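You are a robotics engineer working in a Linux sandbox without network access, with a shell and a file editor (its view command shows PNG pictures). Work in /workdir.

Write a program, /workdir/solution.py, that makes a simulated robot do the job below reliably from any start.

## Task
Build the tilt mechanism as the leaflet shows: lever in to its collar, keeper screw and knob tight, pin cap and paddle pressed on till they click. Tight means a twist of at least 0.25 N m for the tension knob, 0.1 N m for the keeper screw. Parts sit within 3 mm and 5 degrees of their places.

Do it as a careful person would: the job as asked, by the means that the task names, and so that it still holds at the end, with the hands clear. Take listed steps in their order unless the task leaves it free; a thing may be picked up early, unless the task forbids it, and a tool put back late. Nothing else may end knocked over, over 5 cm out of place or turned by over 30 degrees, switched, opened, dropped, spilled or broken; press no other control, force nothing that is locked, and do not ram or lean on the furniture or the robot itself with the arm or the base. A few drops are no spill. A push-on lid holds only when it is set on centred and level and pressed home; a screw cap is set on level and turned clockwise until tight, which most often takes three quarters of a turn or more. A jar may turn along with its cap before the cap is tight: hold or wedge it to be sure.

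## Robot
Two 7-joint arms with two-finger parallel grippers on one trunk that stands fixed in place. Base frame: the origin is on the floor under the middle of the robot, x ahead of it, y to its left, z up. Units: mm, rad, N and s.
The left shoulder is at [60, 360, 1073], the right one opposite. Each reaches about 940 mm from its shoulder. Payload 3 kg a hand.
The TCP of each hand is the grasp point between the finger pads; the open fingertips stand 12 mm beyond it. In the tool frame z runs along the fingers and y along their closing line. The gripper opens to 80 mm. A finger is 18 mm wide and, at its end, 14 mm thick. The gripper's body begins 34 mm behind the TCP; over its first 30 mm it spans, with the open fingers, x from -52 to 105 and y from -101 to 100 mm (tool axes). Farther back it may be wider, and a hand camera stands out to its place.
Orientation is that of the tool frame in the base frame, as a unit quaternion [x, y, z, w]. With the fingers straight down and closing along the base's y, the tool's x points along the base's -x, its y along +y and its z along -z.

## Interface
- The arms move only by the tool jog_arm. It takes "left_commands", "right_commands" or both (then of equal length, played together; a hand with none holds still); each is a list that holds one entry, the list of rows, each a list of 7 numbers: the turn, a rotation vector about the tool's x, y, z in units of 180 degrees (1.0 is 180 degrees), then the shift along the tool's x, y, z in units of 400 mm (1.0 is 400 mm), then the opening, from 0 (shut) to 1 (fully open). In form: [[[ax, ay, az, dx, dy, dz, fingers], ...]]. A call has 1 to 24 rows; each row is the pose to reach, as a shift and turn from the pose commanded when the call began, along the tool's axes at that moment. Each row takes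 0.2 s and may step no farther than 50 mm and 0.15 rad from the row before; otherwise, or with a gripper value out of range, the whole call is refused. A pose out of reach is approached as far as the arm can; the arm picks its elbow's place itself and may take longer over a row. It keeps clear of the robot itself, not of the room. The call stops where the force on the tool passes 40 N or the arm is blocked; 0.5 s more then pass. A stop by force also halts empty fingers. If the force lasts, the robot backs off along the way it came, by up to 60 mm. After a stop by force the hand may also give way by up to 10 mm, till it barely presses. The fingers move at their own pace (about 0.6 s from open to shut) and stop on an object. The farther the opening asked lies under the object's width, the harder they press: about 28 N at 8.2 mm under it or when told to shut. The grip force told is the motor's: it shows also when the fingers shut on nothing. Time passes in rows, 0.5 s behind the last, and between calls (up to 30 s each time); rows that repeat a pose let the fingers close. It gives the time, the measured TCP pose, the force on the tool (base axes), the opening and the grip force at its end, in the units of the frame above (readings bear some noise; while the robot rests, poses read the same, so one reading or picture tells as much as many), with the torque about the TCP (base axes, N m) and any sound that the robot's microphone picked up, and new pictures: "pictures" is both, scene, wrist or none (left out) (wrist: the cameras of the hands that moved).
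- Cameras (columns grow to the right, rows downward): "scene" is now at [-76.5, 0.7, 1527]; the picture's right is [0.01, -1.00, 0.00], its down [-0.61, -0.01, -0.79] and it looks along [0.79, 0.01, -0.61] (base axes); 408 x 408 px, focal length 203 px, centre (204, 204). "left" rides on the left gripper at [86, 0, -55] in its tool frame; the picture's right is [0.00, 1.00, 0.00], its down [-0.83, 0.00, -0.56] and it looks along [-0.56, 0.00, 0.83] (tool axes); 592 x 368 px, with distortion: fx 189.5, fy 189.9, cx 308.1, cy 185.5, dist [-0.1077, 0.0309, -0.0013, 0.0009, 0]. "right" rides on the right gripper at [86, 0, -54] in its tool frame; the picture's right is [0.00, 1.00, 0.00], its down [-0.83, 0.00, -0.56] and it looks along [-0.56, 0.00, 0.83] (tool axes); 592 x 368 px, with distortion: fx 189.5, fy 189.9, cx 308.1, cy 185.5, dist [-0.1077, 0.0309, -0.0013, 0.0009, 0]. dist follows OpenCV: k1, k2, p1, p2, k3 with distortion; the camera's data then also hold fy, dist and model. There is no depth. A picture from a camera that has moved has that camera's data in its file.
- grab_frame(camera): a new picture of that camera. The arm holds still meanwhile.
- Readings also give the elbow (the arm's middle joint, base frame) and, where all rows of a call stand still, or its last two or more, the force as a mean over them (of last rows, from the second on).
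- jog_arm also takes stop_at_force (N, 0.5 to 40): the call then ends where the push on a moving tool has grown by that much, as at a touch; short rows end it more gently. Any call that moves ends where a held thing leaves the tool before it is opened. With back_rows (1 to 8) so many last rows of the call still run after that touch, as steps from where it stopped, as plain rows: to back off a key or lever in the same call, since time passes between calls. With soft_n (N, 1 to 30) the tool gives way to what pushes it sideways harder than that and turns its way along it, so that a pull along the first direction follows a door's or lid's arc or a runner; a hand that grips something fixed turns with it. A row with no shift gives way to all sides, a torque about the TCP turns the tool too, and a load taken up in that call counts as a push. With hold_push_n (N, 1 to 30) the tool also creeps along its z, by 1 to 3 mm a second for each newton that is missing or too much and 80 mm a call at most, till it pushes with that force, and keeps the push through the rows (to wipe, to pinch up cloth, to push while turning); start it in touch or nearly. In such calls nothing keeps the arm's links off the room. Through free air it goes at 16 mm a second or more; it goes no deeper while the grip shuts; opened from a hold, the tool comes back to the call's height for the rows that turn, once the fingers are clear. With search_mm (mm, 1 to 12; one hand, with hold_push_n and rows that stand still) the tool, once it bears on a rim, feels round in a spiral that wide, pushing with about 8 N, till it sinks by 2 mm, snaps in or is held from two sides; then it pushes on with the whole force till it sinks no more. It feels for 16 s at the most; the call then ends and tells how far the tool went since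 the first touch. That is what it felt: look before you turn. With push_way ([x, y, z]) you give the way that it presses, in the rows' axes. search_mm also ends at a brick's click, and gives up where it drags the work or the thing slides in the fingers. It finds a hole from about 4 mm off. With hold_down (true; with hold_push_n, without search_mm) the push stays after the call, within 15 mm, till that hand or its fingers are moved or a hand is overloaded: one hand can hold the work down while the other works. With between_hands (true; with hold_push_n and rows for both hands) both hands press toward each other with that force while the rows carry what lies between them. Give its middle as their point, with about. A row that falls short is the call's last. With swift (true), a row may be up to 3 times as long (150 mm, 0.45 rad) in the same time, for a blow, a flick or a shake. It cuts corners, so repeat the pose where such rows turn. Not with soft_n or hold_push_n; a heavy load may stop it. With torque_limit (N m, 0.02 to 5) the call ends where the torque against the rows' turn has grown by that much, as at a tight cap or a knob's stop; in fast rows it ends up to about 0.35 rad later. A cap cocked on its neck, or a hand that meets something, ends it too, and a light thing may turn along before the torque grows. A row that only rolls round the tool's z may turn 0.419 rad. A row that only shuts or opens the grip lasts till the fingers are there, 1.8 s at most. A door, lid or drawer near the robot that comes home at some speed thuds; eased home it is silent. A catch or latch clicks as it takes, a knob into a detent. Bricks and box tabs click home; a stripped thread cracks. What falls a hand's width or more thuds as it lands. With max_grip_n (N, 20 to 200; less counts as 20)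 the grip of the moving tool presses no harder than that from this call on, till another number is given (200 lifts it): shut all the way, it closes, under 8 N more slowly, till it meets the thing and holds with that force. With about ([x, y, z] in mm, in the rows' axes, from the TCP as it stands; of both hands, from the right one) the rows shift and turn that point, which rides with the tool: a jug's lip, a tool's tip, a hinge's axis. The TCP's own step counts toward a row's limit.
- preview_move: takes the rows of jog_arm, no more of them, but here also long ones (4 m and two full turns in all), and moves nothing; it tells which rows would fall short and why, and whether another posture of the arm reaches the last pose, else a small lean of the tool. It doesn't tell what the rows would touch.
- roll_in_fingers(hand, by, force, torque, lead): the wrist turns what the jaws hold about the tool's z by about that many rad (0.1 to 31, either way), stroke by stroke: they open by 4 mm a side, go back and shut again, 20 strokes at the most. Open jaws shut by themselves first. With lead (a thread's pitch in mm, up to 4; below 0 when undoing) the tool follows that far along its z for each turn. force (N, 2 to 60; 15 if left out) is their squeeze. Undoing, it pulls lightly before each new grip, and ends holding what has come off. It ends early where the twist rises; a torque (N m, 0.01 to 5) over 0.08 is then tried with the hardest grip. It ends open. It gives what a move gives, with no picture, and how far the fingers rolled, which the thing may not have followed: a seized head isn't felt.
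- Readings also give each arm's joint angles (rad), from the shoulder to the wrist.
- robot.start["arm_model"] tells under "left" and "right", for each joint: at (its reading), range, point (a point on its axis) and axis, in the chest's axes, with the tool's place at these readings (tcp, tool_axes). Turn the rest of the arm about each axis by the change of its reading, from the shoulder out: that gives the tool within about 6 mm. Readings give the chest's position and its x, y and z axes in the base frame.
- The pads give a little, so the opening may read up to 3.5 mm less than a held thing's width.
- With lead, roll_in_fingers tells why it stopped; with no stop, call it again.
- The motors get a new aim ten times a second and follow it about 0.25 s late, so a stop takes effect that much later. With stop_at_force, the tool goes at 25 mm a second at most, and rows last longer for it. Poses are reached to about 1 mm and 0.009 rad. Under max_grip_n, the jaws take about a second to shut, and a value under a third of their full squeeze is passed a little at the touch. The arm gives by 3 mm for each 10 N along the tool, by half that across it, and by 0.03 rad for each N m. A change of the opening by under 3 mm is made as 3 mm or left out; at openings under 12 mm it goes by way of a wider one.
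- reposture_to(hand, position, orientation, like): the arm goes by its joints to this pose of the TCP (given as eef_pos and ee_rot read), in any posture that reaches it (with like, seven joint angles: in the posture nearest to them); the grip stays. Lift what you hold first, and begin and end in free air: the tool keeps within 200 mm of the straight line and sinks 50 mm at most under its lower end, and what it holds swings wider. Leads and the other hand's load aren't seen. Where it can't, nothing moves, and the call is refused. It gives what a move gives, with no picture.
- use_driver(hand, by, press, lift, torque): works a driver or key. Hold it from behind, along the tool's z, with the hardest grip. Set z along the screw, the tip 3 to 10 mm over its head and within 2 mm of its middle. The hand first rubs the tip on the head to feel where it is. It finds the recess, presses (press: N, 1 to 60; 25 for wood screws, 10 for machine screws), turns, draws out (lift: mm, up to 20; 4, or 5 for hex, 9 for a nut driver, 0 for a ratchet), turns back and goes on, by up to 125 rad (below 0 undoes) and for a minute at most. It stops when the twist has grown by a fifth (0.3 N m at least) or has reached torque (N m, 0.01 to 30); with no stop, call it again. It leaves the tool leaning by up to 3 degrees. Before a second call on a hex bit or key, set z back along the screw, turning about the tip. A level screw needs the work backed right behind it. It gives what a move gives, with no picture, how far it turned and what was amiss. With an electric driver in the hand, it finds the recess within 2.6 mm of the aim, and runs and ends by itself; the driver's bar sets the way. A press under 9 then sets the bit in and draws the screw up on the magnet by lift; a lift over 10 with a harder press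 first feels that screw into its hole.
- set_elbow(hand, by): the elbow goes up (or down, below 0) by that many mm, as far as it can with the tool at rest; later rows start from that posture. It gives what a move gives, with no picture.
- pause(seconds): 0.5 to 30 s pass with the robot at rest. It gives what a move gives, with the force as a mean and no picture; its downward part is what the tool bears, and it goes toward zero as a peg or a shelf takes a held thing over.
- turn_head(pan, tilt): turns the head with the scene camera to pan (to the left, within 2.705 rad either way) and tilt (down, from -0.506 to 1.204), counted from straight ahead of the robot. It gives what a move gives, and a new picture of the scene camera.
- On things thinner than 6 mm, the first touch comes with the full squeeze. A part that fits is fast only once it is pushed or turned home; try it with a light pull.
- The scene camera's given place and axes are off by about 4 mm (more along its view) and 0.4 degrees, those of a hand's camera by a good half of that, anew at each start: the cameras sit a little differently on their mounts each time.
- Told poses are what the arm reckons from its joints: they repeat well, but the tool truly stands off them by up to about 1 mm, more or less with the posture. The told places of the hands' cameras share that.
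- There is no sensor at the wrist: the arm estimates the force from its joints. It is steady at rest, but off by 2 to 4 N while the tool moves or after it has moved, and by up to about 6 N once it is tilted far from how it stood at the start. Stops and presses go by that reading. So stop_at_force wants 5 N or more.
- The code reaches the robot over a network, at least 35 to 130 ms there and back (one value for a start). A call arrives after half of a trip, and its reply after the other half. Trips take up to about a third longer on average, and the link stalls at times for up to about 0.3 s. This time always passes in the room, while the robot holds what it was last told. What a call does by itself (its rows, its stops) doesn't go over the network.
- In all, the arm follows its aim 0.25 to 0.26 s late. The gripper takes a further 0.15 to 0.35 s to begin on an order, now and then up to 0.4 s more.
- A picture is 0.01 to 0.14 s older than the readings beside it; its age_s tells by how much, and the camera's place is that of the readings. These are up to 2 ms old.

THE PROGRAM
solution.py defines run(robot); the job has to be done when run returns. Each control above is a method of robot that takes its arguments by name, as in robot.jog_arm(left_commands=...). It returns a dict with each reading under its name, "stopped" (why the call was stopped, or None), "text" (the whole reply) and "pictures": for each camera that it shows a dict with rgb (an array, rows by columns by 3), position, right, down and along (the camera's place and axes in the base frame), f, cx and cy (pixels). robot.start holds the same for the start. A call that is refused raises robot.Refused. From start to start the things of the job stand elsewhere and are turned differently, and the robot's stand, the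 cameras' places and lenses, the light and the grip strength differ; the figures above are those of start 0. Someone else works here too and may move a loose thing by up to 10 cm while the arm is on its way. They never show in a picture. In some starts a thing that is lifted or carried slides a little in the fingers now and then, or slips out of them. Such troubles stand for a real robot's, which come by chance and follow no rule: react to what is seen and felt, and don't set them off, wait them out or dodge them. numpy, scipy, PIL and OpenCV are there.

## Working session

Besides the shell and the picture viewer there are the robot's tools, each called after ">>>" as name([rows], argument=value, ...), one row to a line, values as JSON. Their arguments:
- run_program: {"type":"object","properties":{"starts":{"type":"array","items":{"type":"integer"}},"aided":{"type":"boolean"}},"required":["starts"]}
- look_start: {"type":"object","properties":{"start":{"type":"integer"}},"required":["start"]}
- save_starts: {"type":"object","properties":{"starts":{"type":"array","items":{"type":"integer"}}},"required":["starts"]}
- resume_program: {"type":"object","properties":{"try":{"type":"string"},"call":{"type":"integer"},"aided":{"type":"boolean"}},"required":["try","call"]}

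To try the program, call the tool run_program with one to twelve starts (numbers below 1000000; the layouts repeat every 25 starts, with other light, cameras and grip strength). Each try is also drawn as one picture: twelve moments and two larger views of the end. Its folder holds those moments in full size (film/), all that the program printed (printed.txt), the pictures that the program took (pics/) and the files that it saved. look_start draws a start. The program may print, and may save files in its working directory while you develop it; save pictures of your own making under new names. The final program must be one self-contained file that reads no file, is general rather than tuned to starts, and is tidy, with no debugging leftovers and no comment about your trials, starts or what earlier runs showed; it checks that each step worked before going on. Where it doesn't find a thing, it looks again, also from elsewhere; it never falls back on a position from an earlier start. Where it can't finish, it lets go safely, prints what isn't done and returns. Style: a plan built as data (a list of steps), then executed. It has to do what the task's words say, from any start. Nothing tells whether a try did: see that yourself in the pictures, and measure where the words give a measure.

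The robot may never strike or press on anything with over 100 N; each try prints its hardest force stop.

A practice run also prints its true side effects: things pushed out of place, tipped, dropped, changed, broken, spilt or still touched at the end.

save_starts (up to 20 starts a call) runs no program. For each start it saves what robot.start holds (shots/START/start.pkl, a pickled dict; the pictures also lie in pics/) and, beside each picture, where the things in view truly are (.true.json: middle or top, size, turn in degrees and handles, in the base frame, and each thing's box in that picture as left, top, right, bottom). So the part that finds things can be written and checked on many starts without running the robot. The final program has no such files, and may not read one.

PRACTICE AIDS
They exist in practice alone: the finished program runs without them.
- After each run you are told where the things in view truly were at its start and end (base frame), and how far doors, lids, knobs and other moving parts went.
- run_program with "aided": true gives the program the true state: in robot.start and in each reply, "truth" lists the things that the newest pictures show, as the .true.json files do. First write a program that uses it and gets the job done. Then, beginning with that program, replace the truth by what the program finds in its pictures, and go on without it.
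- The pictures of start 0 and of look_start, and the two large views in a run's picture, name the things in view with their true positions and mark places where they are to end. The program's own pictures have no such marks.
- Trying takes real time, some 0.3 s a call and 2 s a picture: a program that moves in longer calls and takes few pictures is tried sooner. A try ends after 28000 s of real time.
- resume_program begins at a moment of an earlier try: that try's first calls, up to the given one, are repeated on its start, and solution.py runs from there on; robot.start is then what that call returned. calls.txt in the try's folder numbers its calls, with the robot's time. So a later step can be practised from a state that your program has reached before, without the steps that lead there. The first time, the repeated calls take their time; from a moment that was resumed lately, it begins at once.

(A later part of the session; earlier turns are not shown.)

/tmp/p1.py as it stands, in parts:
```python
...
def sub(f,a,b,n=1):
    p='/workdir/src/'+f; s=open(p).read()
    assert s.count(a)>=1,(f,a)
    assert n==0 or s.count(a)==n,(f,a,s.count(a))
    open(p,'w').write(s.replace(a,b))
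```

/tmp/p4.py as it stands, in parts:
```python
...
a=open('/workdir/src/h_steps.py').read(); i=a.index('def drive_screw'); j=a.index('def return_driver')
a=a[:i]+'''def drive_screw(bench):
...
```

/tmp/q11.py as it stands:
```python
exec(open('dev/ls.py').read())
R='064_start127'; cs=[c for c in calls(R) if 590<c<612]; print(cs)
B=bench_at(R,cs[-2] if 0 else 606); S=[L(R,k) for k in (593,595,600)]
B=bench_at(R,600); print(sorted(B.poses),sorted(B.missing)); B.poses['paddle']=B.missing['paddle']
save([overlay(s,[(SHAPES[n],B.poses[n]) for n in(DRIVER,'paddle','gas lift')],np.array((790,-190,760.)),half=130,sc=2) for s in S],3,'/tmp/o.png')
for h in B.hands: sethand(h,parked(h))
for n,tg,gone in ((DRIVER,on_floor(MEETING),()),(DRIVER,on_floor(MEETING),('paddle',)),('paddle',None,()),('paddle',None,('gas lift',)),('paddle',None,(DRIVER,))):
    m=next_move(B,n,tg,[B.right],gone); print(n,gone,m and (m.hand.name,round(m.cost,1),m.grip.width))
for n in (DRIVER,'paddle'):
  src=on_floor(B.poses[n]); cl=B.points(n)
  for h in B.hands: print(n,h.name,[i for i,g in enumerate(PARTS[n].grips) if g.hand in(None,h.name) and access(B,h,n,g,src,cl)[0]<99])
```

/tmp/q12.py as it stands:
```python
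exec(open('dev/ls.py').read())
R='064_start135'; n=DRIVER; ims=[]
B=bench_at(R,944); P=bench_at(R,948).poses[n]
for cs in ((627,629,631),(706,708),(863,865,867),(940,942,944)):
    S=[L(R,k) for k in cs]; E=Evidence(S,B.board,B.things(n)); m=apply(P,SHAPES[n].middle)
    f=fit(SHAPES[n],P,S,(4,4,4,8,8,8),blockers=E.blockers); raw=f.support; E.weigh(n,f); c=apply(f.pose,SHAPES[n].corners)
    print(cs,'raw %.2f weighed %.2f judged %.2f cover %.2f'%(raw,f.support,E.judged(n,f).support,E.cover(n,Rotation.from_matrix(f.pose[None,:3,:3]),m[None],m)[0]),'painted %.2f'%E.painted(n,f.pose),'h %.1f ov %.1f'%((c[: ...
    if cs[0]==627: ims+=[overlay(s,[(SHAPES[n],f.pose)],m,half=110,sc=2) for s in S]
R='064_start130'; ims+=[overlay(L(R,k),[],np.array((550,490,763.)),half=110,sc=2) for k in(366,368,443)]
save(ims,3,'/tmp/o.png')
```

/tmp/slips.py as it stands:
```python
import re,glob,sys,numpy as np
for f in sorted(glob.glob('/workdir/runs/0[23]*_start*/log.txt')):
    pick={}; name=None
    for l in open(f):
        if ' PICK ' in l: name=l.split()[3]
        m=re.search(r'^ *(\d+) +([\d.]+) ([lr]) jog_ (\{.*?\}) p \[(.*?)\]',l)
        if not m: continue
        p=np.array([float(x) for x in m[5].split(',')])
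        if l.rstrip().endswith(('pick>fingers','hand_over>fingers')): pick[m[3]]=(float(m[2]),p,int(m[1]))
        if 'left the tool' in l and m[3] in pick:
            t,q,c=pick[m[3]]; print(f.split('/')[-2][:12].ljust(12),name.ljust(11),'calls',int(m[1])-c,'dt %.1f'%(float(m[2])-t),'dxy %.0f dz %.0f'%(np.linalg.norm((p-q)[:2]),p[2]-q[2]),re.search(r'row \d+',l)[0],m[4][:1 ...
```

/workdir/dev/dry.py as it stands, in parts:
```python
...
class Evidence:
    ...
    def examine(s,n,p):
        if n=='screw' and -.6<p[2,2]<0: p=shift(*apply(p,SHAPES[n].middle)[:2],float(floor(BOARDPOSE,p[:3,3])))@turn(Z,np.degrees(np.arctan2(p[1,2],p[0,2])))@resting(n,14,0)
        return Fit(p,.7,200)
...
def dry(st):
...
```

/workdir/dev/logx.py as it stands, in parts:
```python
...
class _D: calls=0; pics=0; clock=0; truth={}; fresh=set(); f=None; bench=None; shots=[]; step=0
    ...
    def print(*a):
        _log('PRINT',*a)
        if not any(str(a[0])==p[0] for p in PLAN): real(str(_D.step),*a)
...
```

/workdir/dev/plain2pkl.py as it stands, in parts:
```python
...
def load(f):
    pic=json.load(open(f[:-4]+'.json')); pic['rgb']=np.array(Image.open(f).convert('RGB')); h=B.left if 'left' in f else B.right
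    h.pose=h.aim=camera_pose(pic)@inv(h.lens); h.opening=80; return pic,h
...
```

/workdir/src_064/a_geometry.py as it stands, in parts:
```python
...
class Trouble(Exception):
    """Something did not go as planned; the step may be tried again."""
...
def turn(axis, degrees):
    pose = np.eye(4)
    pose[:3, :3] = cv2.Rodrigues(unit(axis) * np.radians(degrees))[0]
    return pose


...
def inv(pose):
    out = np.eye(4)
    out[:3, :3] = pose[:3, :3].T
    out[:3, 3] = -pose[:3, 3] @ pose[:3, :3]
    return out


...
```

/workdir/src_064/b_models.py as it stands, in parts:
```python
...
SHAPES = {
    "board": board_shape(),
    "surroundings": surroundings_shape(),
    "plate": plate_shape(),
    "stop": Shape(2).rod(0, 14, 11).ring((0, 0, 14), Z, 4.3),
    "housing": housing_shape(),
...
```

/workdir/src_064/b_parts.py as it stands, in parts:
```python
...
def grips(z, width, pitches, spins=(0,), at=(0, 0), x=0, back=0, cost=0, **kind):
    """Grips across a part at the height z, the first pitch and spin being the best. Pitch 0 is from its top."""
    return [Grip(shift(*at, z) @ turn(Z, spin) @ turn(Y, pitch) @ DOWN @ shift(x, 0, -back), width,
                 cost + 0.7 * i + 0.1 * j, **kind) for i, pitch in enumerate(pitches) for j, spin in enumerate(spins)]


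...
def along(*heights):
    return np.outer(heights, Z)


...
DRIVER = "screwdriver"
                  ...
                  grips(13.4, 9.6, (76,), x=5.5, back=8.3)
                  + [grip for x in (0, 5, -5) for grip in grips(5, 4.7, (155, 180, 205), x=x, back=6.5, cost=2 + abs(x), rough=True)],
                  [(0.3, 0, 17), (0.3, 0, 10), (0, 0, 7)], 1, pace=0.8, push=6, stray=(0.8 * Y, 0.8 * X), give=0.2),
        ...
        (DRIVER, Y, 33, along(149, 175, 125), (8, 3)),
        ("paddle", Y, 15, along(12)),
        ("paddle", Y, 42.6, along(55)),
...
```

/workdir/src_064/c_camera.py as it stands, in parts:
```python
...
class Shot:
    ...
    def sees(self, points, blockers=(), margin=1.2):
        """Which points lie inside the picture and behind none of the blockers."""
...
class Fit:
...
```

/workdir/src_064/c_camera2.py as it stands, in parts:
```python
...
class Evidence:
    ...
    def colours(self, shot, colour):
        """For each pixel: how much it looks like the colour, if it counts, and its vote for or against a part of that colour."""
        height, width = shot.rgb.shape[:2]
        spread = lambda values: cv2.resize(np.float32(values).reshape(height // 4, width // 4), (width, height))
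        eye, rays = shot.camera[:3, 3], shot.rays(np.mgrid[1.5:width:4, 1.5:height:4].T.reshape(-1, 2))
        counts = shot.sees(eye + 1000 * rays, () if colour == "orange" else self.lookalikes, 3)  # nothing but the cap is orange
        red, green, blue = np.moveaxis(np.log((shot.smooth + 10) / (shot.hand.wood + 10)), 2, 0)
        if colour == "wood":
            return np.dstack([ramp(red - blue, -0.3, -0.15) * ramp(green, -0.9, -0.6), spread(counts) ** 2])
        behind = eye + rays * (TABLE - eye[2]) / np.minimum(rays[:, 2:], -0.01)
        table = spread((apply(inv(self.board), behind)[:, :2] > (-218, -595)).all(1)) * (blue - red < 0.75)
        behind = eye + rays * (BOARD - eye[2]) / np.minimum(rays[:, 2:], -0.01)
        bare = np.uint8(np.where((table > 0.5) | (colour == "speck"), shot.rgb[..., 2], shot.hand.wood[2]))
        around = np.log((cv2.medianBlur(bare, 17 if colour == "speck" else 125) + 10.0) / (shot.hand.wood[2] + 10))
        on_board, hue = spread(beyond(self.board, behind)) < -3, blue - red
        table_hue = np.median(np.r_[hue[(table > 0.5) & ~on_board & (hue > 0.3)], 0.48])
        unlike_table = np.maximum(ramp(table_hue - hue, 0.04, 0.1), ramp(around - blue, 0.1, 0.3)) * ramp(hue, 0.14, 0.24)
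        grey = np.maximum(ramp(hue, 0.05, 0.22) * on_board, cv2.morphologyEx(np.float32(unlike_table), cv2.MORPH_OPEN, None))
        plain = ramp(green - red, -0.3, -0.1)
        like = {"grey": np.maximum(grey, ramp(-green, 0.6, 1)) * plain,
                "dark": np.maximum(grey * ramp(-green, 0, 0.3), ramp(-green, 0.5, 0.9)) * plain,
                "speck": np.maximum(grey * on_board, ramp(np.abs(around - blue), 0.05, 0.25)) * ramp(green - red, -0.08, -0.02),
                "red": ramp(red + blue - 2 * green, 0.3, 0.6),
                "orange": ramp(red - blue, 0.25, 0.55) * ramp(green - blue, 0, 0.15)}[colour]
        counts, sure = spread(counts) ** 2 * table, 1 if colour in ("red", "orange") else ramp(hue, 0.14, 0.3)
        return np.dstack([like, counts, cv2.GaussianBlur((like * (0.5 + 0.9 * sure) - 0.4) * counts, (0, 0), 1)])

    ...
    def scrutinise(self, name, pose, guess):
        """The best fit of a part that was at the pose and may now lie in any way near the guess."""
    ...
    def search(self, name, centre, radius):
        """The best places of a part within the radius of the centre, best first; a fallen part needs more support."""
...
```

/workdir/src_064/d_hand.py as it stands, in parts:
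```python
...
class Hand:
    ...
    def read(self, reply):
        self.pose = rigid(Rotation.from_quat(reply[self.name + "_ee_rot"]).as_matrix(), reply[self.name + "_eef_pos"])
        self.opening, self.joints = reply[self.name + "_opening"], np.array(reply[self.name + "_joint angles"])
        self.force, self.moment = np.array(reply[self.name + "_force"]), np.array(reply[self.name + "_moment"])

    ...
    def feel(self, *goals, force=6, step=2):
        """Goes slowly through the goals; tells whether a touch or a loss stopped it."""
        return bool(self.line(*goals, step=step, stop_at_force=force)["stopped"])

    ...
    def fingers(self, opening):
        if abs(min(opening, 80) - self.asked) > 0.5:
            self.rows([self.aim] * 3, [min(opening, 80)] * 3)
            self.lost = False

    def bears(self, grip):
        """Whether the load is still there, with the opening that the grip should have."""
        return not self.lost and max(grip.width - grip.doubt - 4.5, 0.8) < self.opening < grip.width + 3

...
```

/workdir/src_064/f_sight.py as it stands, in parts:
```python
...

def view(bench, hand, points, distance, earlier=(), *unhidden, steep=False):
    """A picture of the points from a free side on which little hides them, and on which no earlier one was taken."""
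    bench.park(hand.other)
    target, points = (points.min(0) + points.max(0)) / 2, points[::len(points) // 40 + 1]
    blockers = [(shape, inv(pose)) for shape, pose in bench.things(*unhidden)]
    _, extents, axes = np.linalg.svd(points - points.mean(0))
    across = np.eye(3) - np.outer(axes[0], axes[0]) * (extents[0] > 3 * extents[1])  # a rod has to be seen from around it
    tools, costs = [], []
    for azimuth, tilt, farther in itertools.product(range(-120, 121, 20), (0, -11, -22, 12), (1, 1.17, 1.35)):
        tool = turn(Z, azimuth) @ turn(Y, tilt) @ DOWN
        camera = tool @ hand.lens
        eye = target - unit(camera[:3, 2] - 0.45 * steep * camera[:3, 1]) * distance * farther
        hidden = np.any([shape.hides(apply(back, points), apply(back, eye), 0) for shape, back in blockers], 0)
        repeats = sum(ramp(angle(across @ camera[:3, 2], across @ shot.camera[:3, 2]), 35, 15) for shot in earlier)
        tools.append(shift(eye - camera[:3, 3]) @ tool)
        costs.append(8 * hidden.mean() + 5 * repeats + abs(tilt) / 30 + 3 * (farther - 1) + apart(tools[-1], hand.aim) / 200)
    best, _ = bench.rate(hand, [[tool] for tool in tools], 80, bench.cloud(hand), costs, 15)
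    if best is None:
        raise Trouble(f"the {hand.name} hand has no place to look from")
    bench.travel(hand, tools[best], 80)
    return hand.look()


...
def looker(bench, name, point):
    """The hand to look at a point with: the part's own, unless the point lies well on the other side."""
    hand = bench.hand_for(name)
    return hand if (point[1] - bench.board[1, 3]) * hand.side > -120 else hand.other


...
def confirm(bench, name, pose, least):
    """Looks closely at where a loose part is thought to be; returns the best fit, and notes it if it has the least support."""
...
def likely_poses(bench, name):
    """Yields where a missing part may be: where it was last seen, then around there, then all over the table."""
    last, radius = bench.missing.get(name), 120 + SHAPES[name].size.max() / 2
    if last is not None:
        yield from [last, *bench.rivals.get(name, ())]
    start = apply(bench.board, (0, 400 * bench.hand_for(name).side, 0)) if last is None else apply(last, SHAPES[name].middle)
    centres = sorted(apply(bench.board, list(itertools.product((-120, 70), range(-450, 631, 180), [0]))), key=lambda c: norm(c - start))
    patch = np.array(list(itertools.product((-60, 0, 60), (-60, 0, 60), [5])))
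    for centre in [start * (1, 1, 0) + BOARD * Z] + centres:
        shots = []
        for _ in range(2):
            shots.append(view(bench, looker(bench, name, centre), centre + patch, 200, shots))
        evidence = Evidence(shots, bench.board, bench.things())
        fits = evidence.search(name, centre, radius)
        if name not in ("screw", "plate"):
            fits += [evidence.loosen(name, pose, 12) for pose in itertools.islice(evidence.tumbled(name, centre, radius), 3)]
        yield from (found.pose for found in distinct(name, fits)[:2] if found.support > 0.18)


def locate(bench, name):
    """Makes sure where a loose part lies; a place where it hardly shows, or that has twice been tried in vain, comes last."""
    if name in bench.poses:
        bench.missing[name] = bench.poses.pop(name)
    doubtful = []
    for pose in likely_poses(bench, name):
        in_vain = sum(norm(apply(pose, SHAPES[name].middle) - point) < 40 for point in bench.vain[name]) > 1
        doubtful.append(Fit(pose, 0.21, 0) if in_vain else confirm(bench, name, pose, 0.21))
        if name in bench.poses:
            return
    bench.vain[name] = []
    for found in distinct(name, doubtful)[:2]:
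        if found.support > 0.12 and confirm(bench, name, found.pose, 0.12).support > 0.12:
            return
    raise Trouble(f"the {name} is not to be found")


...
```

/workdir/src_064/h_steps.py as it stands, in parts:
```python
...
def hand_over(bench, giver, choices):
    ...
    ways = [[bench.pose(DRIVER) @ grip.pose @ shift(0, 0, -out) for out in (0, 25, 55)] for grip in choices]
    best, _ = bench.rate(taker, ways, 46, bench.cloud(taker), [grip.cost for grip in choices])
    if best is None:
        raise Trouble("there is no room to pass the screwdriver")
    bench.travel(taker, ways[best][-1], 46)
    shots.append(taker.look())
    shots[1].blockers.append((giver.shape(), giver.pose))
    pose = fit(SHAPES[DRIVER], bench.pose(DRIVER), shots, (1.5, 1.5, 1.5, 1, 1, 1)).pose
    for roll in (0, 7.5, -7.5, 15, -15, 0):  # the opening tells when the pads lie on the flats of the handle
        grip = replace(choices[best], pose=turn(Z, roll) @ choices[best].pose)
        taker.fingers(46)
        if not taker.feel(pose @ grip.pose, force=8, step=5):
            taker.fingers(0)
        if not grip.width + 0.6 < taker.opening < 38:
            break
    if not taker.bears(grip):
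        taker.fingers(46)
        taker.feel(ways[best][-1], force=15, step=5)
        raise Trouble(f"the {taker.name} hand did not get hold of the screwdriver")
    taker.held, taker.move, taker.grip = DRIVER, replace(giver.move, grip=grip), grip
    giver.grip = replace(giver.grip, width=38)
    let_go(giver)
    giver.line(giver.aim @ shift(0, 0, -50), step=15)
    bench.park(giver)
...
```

View /tmp/o.png

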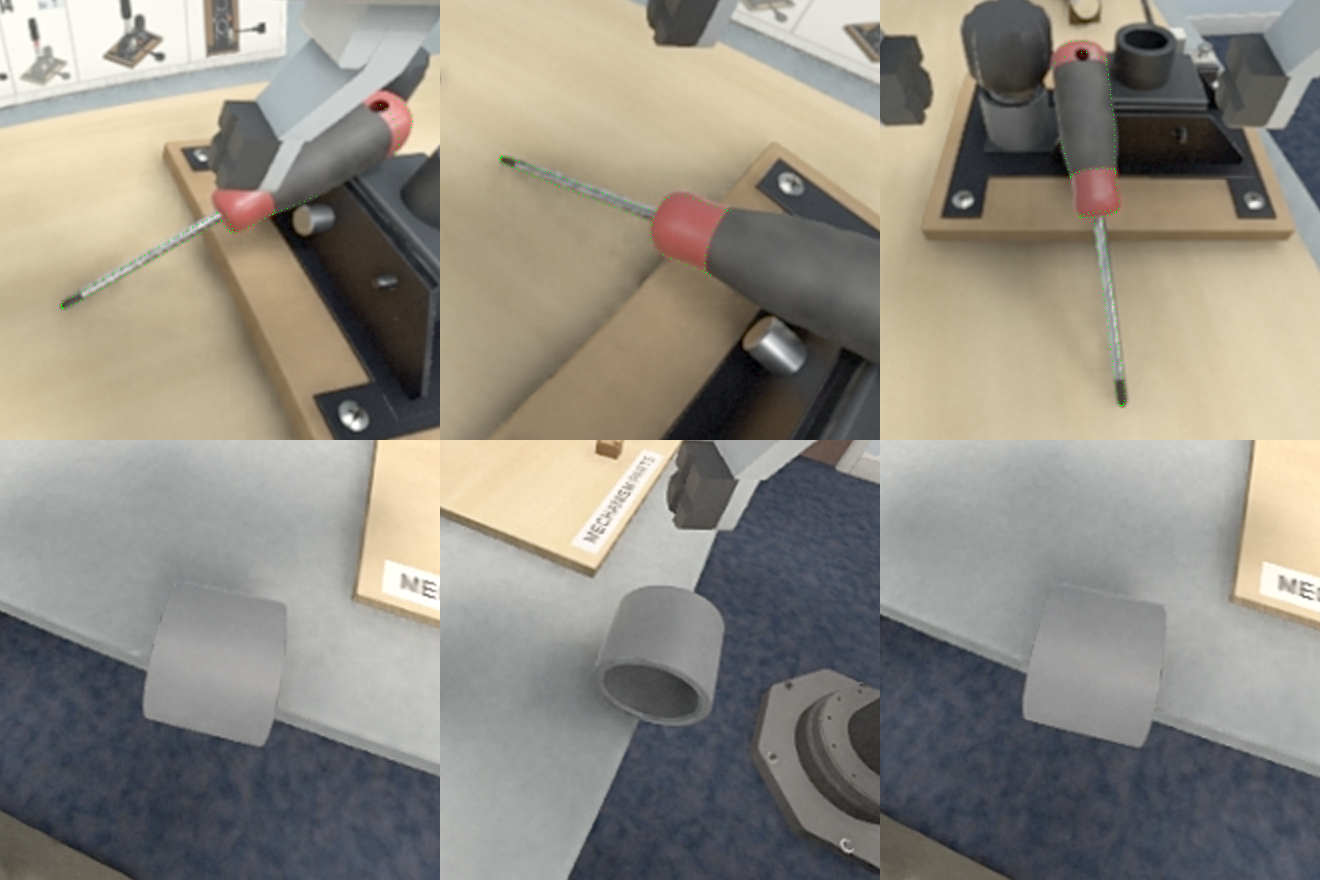

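```bash
cd /workdir; export OMP_NUM_THREADS=1; cat dev/slips.py | cut -c1-200; python3 - <<'E'
import glob,re,pickle,os
import numpy as np
rows=[]
for f in sorted(glob.glob('runs/0[3-6]*/log.txt')):
    R=f.split('/')[1]; name=None; L=open(f,errors='ignore').read().splitlines(); plate=None
    for i,l in enumerate(L):
        m=re.search(r'PICK (gas lift|\w+) ',l)
        if m: name=m[1]
        if 'STOP' in l and 'held thing left' in l and '_drop' not in l:
            p=re.search(r' p \[([^]]*)\]',l); p=np.array(eval(p[1]))
            if any('DROPPED' in x for x in L[i:i+5]): continue
            cs=[c for c in sorted(glob.glob(f'runs/{R}/shots/*.pkl')) if int(c[-8:-4])>int(l.split()[0])]
            where=l.split()[-1][-38:]; t=None
            if cs:
                for c in cs[:12]:
                    d=pickle.load(open(c,'rb'))
                    if name in d['fresh']: t=d['truth'][name]; break
                P=d['state']['poses'].get('plate')
                if P is not None: rel=(np.linalg.inv(P)@np.r_[p,1])[:3]; land=t and (np.linalg.inv(P)@np.r_[t['centre'],1])[:3]
                else: continue
                on=t and abs(land[0])<125 and abs(land[1])<88
                print(R[:3]+'/'+R[9:],name,rel.round().astype(int).tolist(),'->',t and land.round().astype(int).tolist(),'ON PLATE' if on and name!='plate' else '')
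E
```

```text
"""table of natural slips: python3 dev/slips.py RUN..."""
import glob,re,pickle,sys,numpy as np
for run in sys.argv[1:]:
  for f in sorted(glob.glob(f'/workdir/runs/{run}_start*/log.txt')):
    ls=open(f,errors='ignore').read().splitlines(); d=f[:-8]
    cs=[int(x[-8:-4]) for x in sorted(glob.glob(d+'/shots/*.pkl'))]
    name=None
    for i,l in enumerate(ls):
        m=re.search(r'PICK (gas lift|\w+) ',l)
        if m: name=m[1]
        if 'STOP:' in l and 'held thing' in l or 'DROPPED' in l:
            c=int(l.split()[0]); k=i
            while ' p [' not in ls[k]: k-=1
            p=np.array(eval(re.search(r' p (\[[^]]*\])',ls[k])[1])); where='>'.join(ls[k].split()[-1].split('>')[-3:])
            t=None
            for cc in [x for x in cs if x>c][:14]:
                s=pickle.load(open(d+'/shots/%04d.pkl'%cc,'rb'))
                if name in s['fresh']: t=s['truth'][name]; break
            n=0
            for x in ls[i+2:]:
                if 'INSERTED '+name in x or '==== STEP' in x and name=='plate' and 'calib' in x: break
                n+='TROUBLE' in x
            print(d.split('/')[-1][:3]+'/'+d.split('start')[-1],name,p.round().astype(int),where,'->',None if t is None else (np.array(t['centre']).round().astype(int),'tilt %d'%t.get('tilt',0),'d %d'
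030/1 knob [-17, 180, 136] -> [-38, 221, 21] 
030/1 screwdriver [-1, 177, 186] -> [-88, 129, 15] 
030/10 stop [-164, 454, 70] -> [-164, 454, -2] 
030/10 stop [-162, 454, 7] -> [-164, 455, -2] 
030/10 sleeve [-87, 379, 61] -> [-87, 379, 18] 
030/10 sleeve [-87, 373, 127] -> [-89, 375, 18] 
030/10 screw [-14, -474, 91] -> [-24, -443, 4] 
030/10 screw [0, -516, 70] -> [-8, -533, -1] 
030/4 cap [178, -417, 152] -> [169, -380, 8] 
030/7 stop [92, 249, 94] -> [118, 209, 7] 
031/10 keeper [126, -373, 130] -> [148, -434, 20] 
031/10 screw [-35, -305, 204] -> [-8, -317, 4] 
031/3 housing [-35, 54, 157] -> [-54, 200, 29] 
031/4 stop [-74, 385, 15] -> [-73, 385, 7] 
031/4 knob [-151, 466, 65] -> [-140, 420, 12] 
031/7 lever [-28, -261, 44] -> [-27, -253, 14] 
031/7 paddle [119, -261, 122] -> [118, -271, 8] 
031/9 sleeve [16, 124, 140] -> [7, 153, 18] 
031/9 washer [26, 246, 109] -> [20, 278, 9] 
032/12 stop [70, 352, 15] -> [71, 353, 7] 
032/12 stop [71, 353, 15] -> [71, 354, 7] 
032/13 screwdriver [188, -232, 46] -> [196, -275, 15] 
032/18 keeper [186, -439, 67] -> [195, -430, 20] 
032/18 screwdriver [-202, 287, 274] -> None 
033/14 cap [133, -322, 129] -> [152, -391, 8] 
033/14 spring [77, 141, 85] -> [82, 207, 20] 
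033/14 knob [30, 142, 114] -> [17, 193, 21] 
033/18 keeper [149, -378, 107] -> [180, -410, 20] 
038/29 stop [-86, 382, 119] -> [-39, 423, -2] 
038/29 sleeve [49, 372, 58] -> [48, 372, 18] 
038/34 cap [150, -395, 152] -> [166, -455, 8] 
046/25 plate [13, 3, 55] -> [-32, -1, 39] 
046/27 plate [-1, 0, 55] -> [-42, -1, 39] 
046/27 plate [4, 0, 59] -> [-22, -1, 39] 
048/38 screwdriver [176, -234, 46] -> [181, -277, 15] 
048/38 gas lift [41, -320, 64] -> [34, -295, 28] 
048/39 spring [107, 235, 87] -> [115, 261, 20] 
048/39 screwdriver [-75, 340, 52] -> [-56, 264, 13] 
048/42 washer [36, 128, 108] -> [28, 171, 2] 
048/42 screw [139, -435, 38] -> [138, -429, 4] 
048/42 screw [120, -391, 127] -> [126, -422, 4] 
048/52 screwdriver [-48, 344, 281] -> [-150, 361, 15] 
048/54 knob [-84, 302, 88] -> [-117, 369, 21] 
048/59 lever [-48, -183, 55] -> [-39, -186, 13] 
051/52 None [-29, 90, 320] -> None 
052/40 None [-77, -46, 235] -> None 
058/50 housing [142, 241, 170] -> [145, 211, 38] 
058/50 knob [30, 344, 123] -> [21, 374, 21] 
058/50 screwdriver [-20, 180, 239] -> [95, 238, 15] 
058/50 screwdriver [-3, 201, 46] -> [74, 219, 15] 
058/55 screwdriver [173, -232, 43] -> [170, -268, 15] 
058/61 stop [-133, 449, 48] -> [-133, 449, -2] 
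058/61 lever [-50, -245, 68] -> [-46, -258, 18] 
058/64 housing [-71, 481, 169] -> [-64, 467, 29] 
058/64 sleeve [-136, 456, 48] -> [-137, 443, 9] 
058/64 paddle [107, -258, 139] -> [92, -260, 8] 
059/65 stop [45, 320, 15] -> [55, 292, 7] 
059/75 sleeve [-82, 381, 140] -> [-95, 352, 23] 
059/76 sleeve [-26, 318, 127] -> [-32, 340, 18] 
059/77 keeper [144, -426, 36] -> [142, -427, 8] 
059/77 gas lift [26, -284, 73] -> [23, -262, 28] 
059/77 gas lift [51, -562, 81] -> [148, -910, -724] 
059/79 knob [-165, 437, 65] -> [-164, 392, 14] 
059/79 screwdriver [-40, 160, 245] -> None 
059/82 sleeve [-116, 353, 62] -> [-117, 353, 18] 
060/83 screwdriver [118, -218, 112] -> [133, -273, 12] 
060/93 sleeve [-16, 201, 77] -> [-47, 199, 18] 
063/100 housing [140, 241, 153] -> [142, 207, 38] 
063/102 sleeve [17, 132, 126] -> [5, 160, 18] 
063/102 screw [-22, -495, 104] -> [-29, -496, -1] 
063/106 washer [46, 82, 109] -> [42, 106, 2] 
063/109 spring [62, 162, 88] -> [61, 216, 20] 
063/110 sleeve [-60, 291, 127] -> [-71, 327, 18] 
063/20 cap [19, -106, 129] -> [61, -165, 8] 
064/126 stop [-61, 220, 119] -> [-69, 259, 7] 
064/129 sleeve [53, 137, 127] -> [49, 167, 18] 
064/133 spring [89, 249, 61] -> [89, 249, 20] 
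064/133 knob [7, 296, 123] -> [14, 317, 21] 
064/145 lever [-42, -265, 96] -> [-10, -254, 8] 
```

```bash
cd /workdir; export OMP_NUM_THREADS=1
cat > /tmp/e6.py <<'E'
exec(open('/tmp/p1.py').read())
sub('h_steps.py','''    for roll in (0, 7.5, -7.5, 15, -15, 0):  # the opening tells when the pads lie on the flats of the handle
        grip = replace(choices[best], pose=turn(Z, roll) @ choices[best].pose)
        taker.fingers(46)
        if not taker.feel(pose @ grip.pose, force=8, step=5):
            taker.fingers(0)
        if not grip.width + 0.6 < taker.opening < 38:
            break
    if not taker.bears(grip):''','''    rolls, openings = [0, 7.5, -7.5, 15, -15], []
    for roll in rolls:  # the opening is least where the pads lie on flats of the handle
        grip = replace(choices[best], pose=turn(Z, roll) @ choices[best].pose)
        taker.fingers(46)
        if not taker.feel(pose @ grip.pose, force=8, step=5):
            taker.fingers(0)
        if not grip.width + 0.6 < taker.opening < 38:
            break
        openings.append(taker.opening)
        if len(openings) == 5:
            rolls.append(rolls[np.argmin(openings)])
    grip = replace(grip, width=np.clip(taker.opening, grip.width, 33))
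    if not taker.bears(grip):''')
sub('b_parts.py','''        ("paddle", Y, 15, along(12)),''','''        (DRIVER, Y, 4.6, along(90, 75), (9.5,)),
        ("paddle", Y, 15, along(12)),''')
sub('b_parts.py','grips(5, 4.7, (155, 180, 205)','grips(4, 4.7, (155, 180, 205)')
sub('c_camera2.py','''        counts = shot.sees(eye + 1000 * rays, () if colour == "orange" else self.lookalikes, 3)  # nothing but the cap is orange
''','''        alike = {"orange": (), "red": (SHAPES["stop"], SHAPES[DRIVER], SHAPES["surroundings"])}.get(colour, SHAPES.values())
        counts = shot.sees(eye + 1000 * rays, [thing for thing in self.lookalikes if thing[0] in alike], 3)
''')
sub('f_sight.py','''        shots = []
        for _ in range(2):
            shots.append(view(bench, looker(bench, name, centre), centre + patch, 200, shots))
        evidence = Evidence''','''        shots = []
        try:
            for _ in range(2):
                shots.append(view(bench, looker(bench, name, centre), centre + patch, 200, shots))
        except NoView:
            continue
        evidence = Evidence''')
sub('f_sight.py','''        doubtful.append(Fit(pose, 0.21, 0) if in_vain else confirm(bench, name, pose, 0.21))
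''','''        with suppress(NoView):
            doubtful.append(Fit(pose, 0.21, 0) if in_vain else confirm(bench, name, pose, 0.21))
''')
sub('f_sight.py','''raise Trouble(f"the {hand.name} hand has no place to look from")''','''raise NoView(f"the {hand.name} hand has no place to look from")''')
sub('f_sight.py','''def view(bench''','''class NoView(Trouble):
    """A place cannot be looked at."""


def view(bench''')
E
python3 /tmp/e6.py; grep -n "class Trouble" -B2 -A3 src/*.py; python3 /tmp/q11.py | head -4; python3 /tmp/q12.py; grep -n "width" src/h_steps.py | cut -c1-170
```

```text
src/a_geometry.py-18-
src/a_geometry.py-19-
src/a_geometry.py:20:class Trouble(Exception):
src/a_geometry.py-21-    """Something did not go as planned; the step may be tried again."""
src/a_geometry.py-22-
src/a_geometry.py-23-
[591, 593, 595, 598, 600, 602, 604, 606, 608, 611]
['board', 'gas lift', 'plate', 'screwdriver', 'surroundings'] ['paddle']
screwdriver () ('right', np.float64(8.0), 4.6)
screwdriver ('paddle',) ('right', np.float64(8.0), 4.6)
(627, 629, 631) raw 0.46 weighed 0.39 judged 0.35 cover 0.00 painted 0.49 h 0.7 ov 1.1 409
(706, 708) raw 0.48 weighed 0.40 judged 0.35 cover -0.01 painted 0.48 h 0.8 ov 0.6 247
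(863, 865, 867) raw 0.47 weighed 0.40 judged 0.36 cover 0.01 painted 0.49 h 0.3 ov 0.7 402
(940, 942, 944) raw 0.51 weighed 0.51 judged 0.47 cover 0.07 painted 0.75 h 0.7 ov 0.9 458
206:        bench.travel(hand, shift(0, 0, 50) @ pose @ grip.pose, grip.width + 12)
221:    hand.fingers(grip.width + 10)
249:        if not grip.width + 0.6 < taker.opening < 38:
254:    grip = replace(grip, width=np.clip(taker.opening, grip.width, 33))
260:    giver.grip = replace(giver.grip, width=38)
305:    hand.grip = replace(hand.grip, pose=shift(0, 0, 216 - hand.grip.pose[2, 3]) @ hand.grip.pose, width=45)
```

```bash
cd /workdir && ls && ls src dev && wc -l src/*.py && cat dev/build.sh && cat dev/dryall.sh
```

```text
__pycache__
dev
pics
runs
shots
solution.py
src
src_064
src_064pre
start0
tmp
dev:
base.py
build.sh
camlib.py
cf.py
cmpset.py
col1.py
conf.py
d1.py
d2.py
dl.sh
drop.py
dry.py
dry2.py
dryall.sh
ev.sh
ev_knob.py
ev_plate.py
evconf.py
evconf2.py
evscrew2.py
evset.py
exp1.py
exp10.py
exp11.py
exp12.py
exp2.py
exp3.py
exp4.py
exp5.py
exp6.py
exp7.py
exp8.py
exp9.py
explib.py
fitlib.py
ins.py
k1.py
k2.py
k3.py
k4.py
k5.py
k6.py
kin.py
lab.py
lab_cap.py
lab_cap2.py
lab_drv.py
lab_push.py
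lab_rock.py
ld.py
lg.sh
logx.py
ls.py
m_fing.py
m_parts.py
m_plate.py
mc.py
mkconf.py
mkconfn.py
mkset.py
mont.py
off.py
offshot.py
plain2pkl.py
pp.py
res.py
rests.py
rpconf2.py
s1.py
s10.py
s11.py
s12.py
s13.py
s2.py
s3.py
s4.py
s5.py
s6.py
s7.py
s8.py
s9.py
short.sh
side.py
slips.py
sr.py
sr2.py
surv.py
sv.py
t1.py
t2.py
t3.py
t4.py
t5.py
t6.py
t7.py
t8.py
table.py
tipdata.py
tr.py
tr.sh
view.py

src:
a_geometry.py
b_models.py
b_parts.py
c_camera.py
c_camera2.py
d_hand.py
e_bench.py
f_sight.py
g_moves.py
h_steps.py
   256 src/a_geometry.py
   122 src/b_models.py
   156 src/b_parts.py
   184 src/c_camera.py
   309 src/c_camera2.py
   228 src/d_hand.py
   185 src/e_bench.py
   253 src/f_sight.py
   271 src/g_moves.py
   514 src/h_steps.py
  2478 total
#!/bin/sh
# build.sh [extra files]: concatenates src/*.py and the extras into solution.py
cd /workdir; cat src/*.py "$@" > solution.py; python3 -m py_compile solution.py
cd /workdir; export OMP_NUM_THREADS=1 OPENBLAS_NUM_THREADS=1
echo ${@:-$(seq 0 19)} | tr ' ' '\n' | xargs -P2 -n1 python3 dev/dry.py 2>&1 | sed 's/ calls [0-9]*//; s/ short 0//; s/ | paddle:r g[12] c[0-9.]*//; s/pin:l g2 c[0-9.]*//' | sort -n
```

```bash
cd /workdir && cat dev/dry.py
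```

```text
"""dry run with an ideal robot and ideal sight: python3 dev/dry.py [-v] STARTS"""
exec(open('/workdir/dev/base.py').read())
V='-v' in sys.argv; SEED=int(os.environ.get('SEED',0))
class Mock:
    class Refused(Exception): pass
    def __init__(s,st):
        s.start=pickle.load(open(f'/workdir/shots/{st}/start.pkl','rb')); s.h={n:Hand(s,n) for n in('left','right')}
        s.t=s.n=s.pics=0; s.width={'left':0,'right':0}; s.both=0; s.head=4; s.pushing=0; s.short=0
    def reply(s,stopped=None,text='',**more):
        r={'stopped':stopped,'text':text,'clock':s.t,'pictures':{},**more}; s.n+=1
        for n,h in s.h.items():
            r.update({n+'_eef_pos':h.pose[:3,3],n+'_ee_rot':Rotation.from_matrix(h.pose[:3,:3]).as_quat(),n+'_opening':h.opening,n+'_joint angles':h.joints,n+'_force':[0,0,0],n+'_moment':[0,0,.5*(s.head<-2 and n=='left' and s.pushing)],n+'_grasp_force':0})
        return r
    def jog_arm(s,left_commands=None,right_commands=None,**o):
        stopped=None; text=''
        for n,c in (('left',left_commands),('right',right_commands)):
            if not c: continue
            h=s.h[n]; base=last=h.pose; assert 1<=len(c[0])<=24; rows=c[0]
            if o.get('stop_at_force')==5 and h.opening<1: rows=rows[:5]; stopped='row %d touch'%len(rows)
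            for k,row in enumerate(rows):
                row=np.array(row); p=base@twist(np.r_[row[3:6]*400,row[:3]*180])
                if n=='left' and o.get('stop_at_force')==5 and 28<h.opening<30 and s.B.left.held==DRIVER and p[2,3]-180<(screw_top(s.B)[2,3]+s.head if norm(p[:2,3]-s.B.pose('screw')[:2,3])<20 else 749): stopped='row %d touch'%(k+1); break
                d=inv(last)@p; rv=rotvec(d)
                k3=3 if o.get('swift') else 1; assert norm(d[:3,3])<=50.01*k3 and norm(rv)<=8.59*k3,(d,rv)
                s.pushing='hold_push_n' in o
                if s.pushing and n=='left' and s.B.left.held==DRIVER and norm(p[:2,3]-s.B.pose('screw')[:2,3])<20: s.head-=rv[2]/360; p[2,3]=screw_top(s.B)[2,3]+s.head+180
                s.t+=max(.2,norm(d[:3,3])/25) if 'stop_at_force' in o else .2
                q,ok=h.arm.solve(p[None],h.joints); h.joints=q[0]; last=base@twist(np.r_[row[3:6]*400,row[:3]*180]); h.pose=p if ok[0] else h.arm.forward(q)[0][0]; s.short+=not ok[0]
                if V and not ok[0]: print('  short',n,p[:3,3].round(),p[:3,2].round(2).tolist(),q[0].round(2).tolist(),round(apart(p,h.pose),1),[f.name for f in __import__('traceback').extract_stack()][3:-3])
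            if row[6]*80>h.opening+1: s.width[n]=s.width[n] if h.opening<1 else 0
            h.opening=max(row[6]*80,s.width[n])
        if left_commands and right_commands:
            s.both+=1; text='heard: snap' if s.both%4==3 else ''
        s.t+=.6; return s.reply(stopped,text)
    def grab_frame(s,camera):
        r=s.reply(); p=dict(s.start['pictures'][camera]); s.pics+=1
        c=s.h[camera].pose@s.h[camera].lens; p.update(position=c[:3,3],right=c[:3,0],down=c[:3,1],along=c[:3,2])
        r['pictures']={camera:p}; return r
    def roll_in_fingers(s,hand,**a):
        h=s.h[hand]; h.pose=h.pose@shift(0,0,7); s.t+=170; return s.reply('the twist rose',**{'fingers rolled':41})
    def reposture_to(s,hand,position,orientation,like):
        h=s.h[hand]; h.pose=rigid(Rotation.from_quat(orientation).as_matrix(),position); h.joints=np.array(like); s.t+=3; return s.reply()
    def use_driver(s,hand,**a):
        h=s.h[hand]; h.pose=h.pose@shift(0,0,8); s.drove=1; s.t+=145; return s.reply('the twist has grown',turned=38)
def fit(shape,pose,*a,**k): return Fit(pose,.7,200)
class Evidence:
    def __init__(s,*a): pass
    def weigh(s,n,f): return f
    def refit(s,n,p): return Fit(p,.7,200)
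    def examine(s,n,p):
        if n=='screw' and -.6<p[2,2]<0: p=shift(*apply(p,SHAPES[n].middle)[:2],float(floor(BOARDPOSE,p[:3,3])))@turn(Z,np.degrees(np.arctan2(p[1,2],p[0,2])))@resting(n,14,0)
        return Fit(p,.7,200)
    def search(s,*a): return []
calibrate=lambda h,s,p=None:p
def survey(b): b.poses['plate']=shift(790-b.poses['plate'][0,3],0,0)@b.poses['plate']
find_tip=lambda s,l:l*Z
open_end=lambda b,s,p:p
collar_end=lambda b,s,p:p
find_ring=lambda *a:(.3,np.zeros(3))
def dry(st):
    global pick,hand_over,BOARDPOSE
    M=Mock(st); B=M.B=Bench(M); log=[]; t0=time.time()
    B.poses=world(st,SEED); BOARDPOSE=B.board
    for h in B.hands: sethand(M.h[h.name],parked(h)); h.read(M.reply()); h.aim=h.pose
    _pick,_over=pick,hand_over
    def pick(b,m):
        i=PARTS[m.name].grips.index(m.grip) if m.grip in PARTS[m.name].grips else 999
        if V or i>1 or m.cost>6: log.append('%s:%s g%d c%.1f'%(m.name,m.hand.name[0],i,m.cost))
        f=m.hand.fingers
        def fingers(o):
            if o==m.grip.squeeze: M.width[m.hand.name]=m.grip.width
            f(o)
        m.hand.fingers=fingers
        try: _pick(b,m)
        finally: del m.hand.fingers
    def hand_over(b,g,c): M.width[g.other.name]=c[0].width; _over(b,g,c)
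    try:
        for title,action,*a in PLAN[1:]:
            t1,c1=time.time(),M.t
            try: action(B,*a)
            except Trouble as e:
                log.append('FAIL %s: %s'%(title,e)); pickle.dump((B.poses,B.mounted,[(h.pose,h.joints,h.held,h.grip,h.opening) for h in B.hands]),open(f'/workdir/tmp/dryfail{st}.pkl','wb'))
                if V: raise
                break
            if V: print('%-45s sim %4.0f cpu %4.1f'%(title,M.t-c1,time.time()-t1),log); log.clear()
    finally: pick,hand_over=_pick,_over
    print(st,'sim %.0f calls %d pics %d cpu %.0f short %d'%(M.t,M.n,M.pics,time.time()-t0,M.short),' | '.join(log),flush=True)
if __name__=='__main__':
    for st in [int(a) for a in sys.argv[1:] if a!='-v']: dry(st)
```

```bash
cd /workdir && export OMP_NUM_THREADS=1 && python3 - <<'E'
s=open('dev/dry.py').read()
s=s.replace("    def search(s,*a): return []\n","    def search(s,*a): return []\n    def scrutinise(s,n,*a,**k): return s.examine(n,a[0]) if a and isinstance(a[0],np.ndarray) else a[0]\n")
open('dev/dry.py','w').write(s)
E
cat dev/base.py | head -30; grep -n "scrutinise" src/*.py
```

```text
"""offline helpers: exec(open('dev/base.py').read())"""
import glob,json,pickle,os,re,time,sys
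exec(''.join(open(f).read() for f in sorted(glob.glob('/workdir/src/*.py'))))
np.set_printoptions(precision=1,suppress=True,linewidth=170)
NAMES={'mechanism plate':'plate','rubber stop':'stop','rocker housing':'housing','pivot pin':'pin','tension spring':'spring','spring sleeve':'sleeve','spring washer':'washer','height lever':'lever','lever keeper':'keeper','short gas lift':'gas lift','pin cap':'cap','tension knob':'knob','height paddle':'paddle','cross screwdriver':'screwdriver','keeper screw':'screw'}
def offtruth(st):
    t={}
    for f in glob.glob(f'/workdir/shots/{st}/pics/*.true.json'):
        for x in json.load(open(f))['things']: t[NAMES.get(x['name'],x['name'])]=x
    for f in glob.glob(f'/workdir/runs/026_start{st}/survey.pkl'):
        for d in pickle.load(open(f,'rb')):
            for x in d['truth'] or []: t[NAMES.get(x['name'],x['name'])]=x
    return t
def world(st,seed=0):
    t=offtruth(st); rng=np.random.default_rng(st+100*seed)
    board=shift(t['pin']['centre'][0]+134,t['pin']['centre'][1]-321,749)
    W={'board':board,'surroundings':board}
    for n,x in t.items():
        if n not in PARTS: continue
        c=np.array(x['centre'],float); fl=shift(c[0],c[1],float(floor(board,c)))
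        if PARTS[n].cradle is not None: W[n]=board@PARTS[n].cradle
        elif n in('plate','housing'): W[n]=fl@turn(Z,x['yaw']+90)
        elif n=='keeper': W[n]=fl@turn(Z,x['yaw']-90)
        elif n=='paddle': W[n]=fl@turn(Z,x['yaw']-180)@resting(n,*LYING)
        elif n=='screw': W[n]=fl@turn(Z,rng.uniform(0,360))@resting(n,*(INVERTED if x['tilt']>150 else (14,0)))
        elif x['tilt']>5:
            out=unit([beyond(board,c+a)-beyond(board,c) for a in np.eye(3)])
            W[n]=shift(c)@turn(np.cross(Z,out),x['tilt'])@shift(-SHAPES[n].middle)
        else: W[n]=fl
    W['screwdriver']=board@shift(76,-250,0)@turn(Z,90)@resting('screwdriver',2.3,0)
src/c_camera2.py:236:    def scrutinise(self, name, pose, guess):
src/f_sight.py:88:        found = evidence.scrutinise(name, pose, pose)
src/f_sight.py:91:            found = Evidence(shots, bench.board, bench.things(name)).scrutinise(name, pose, found.pose)
```

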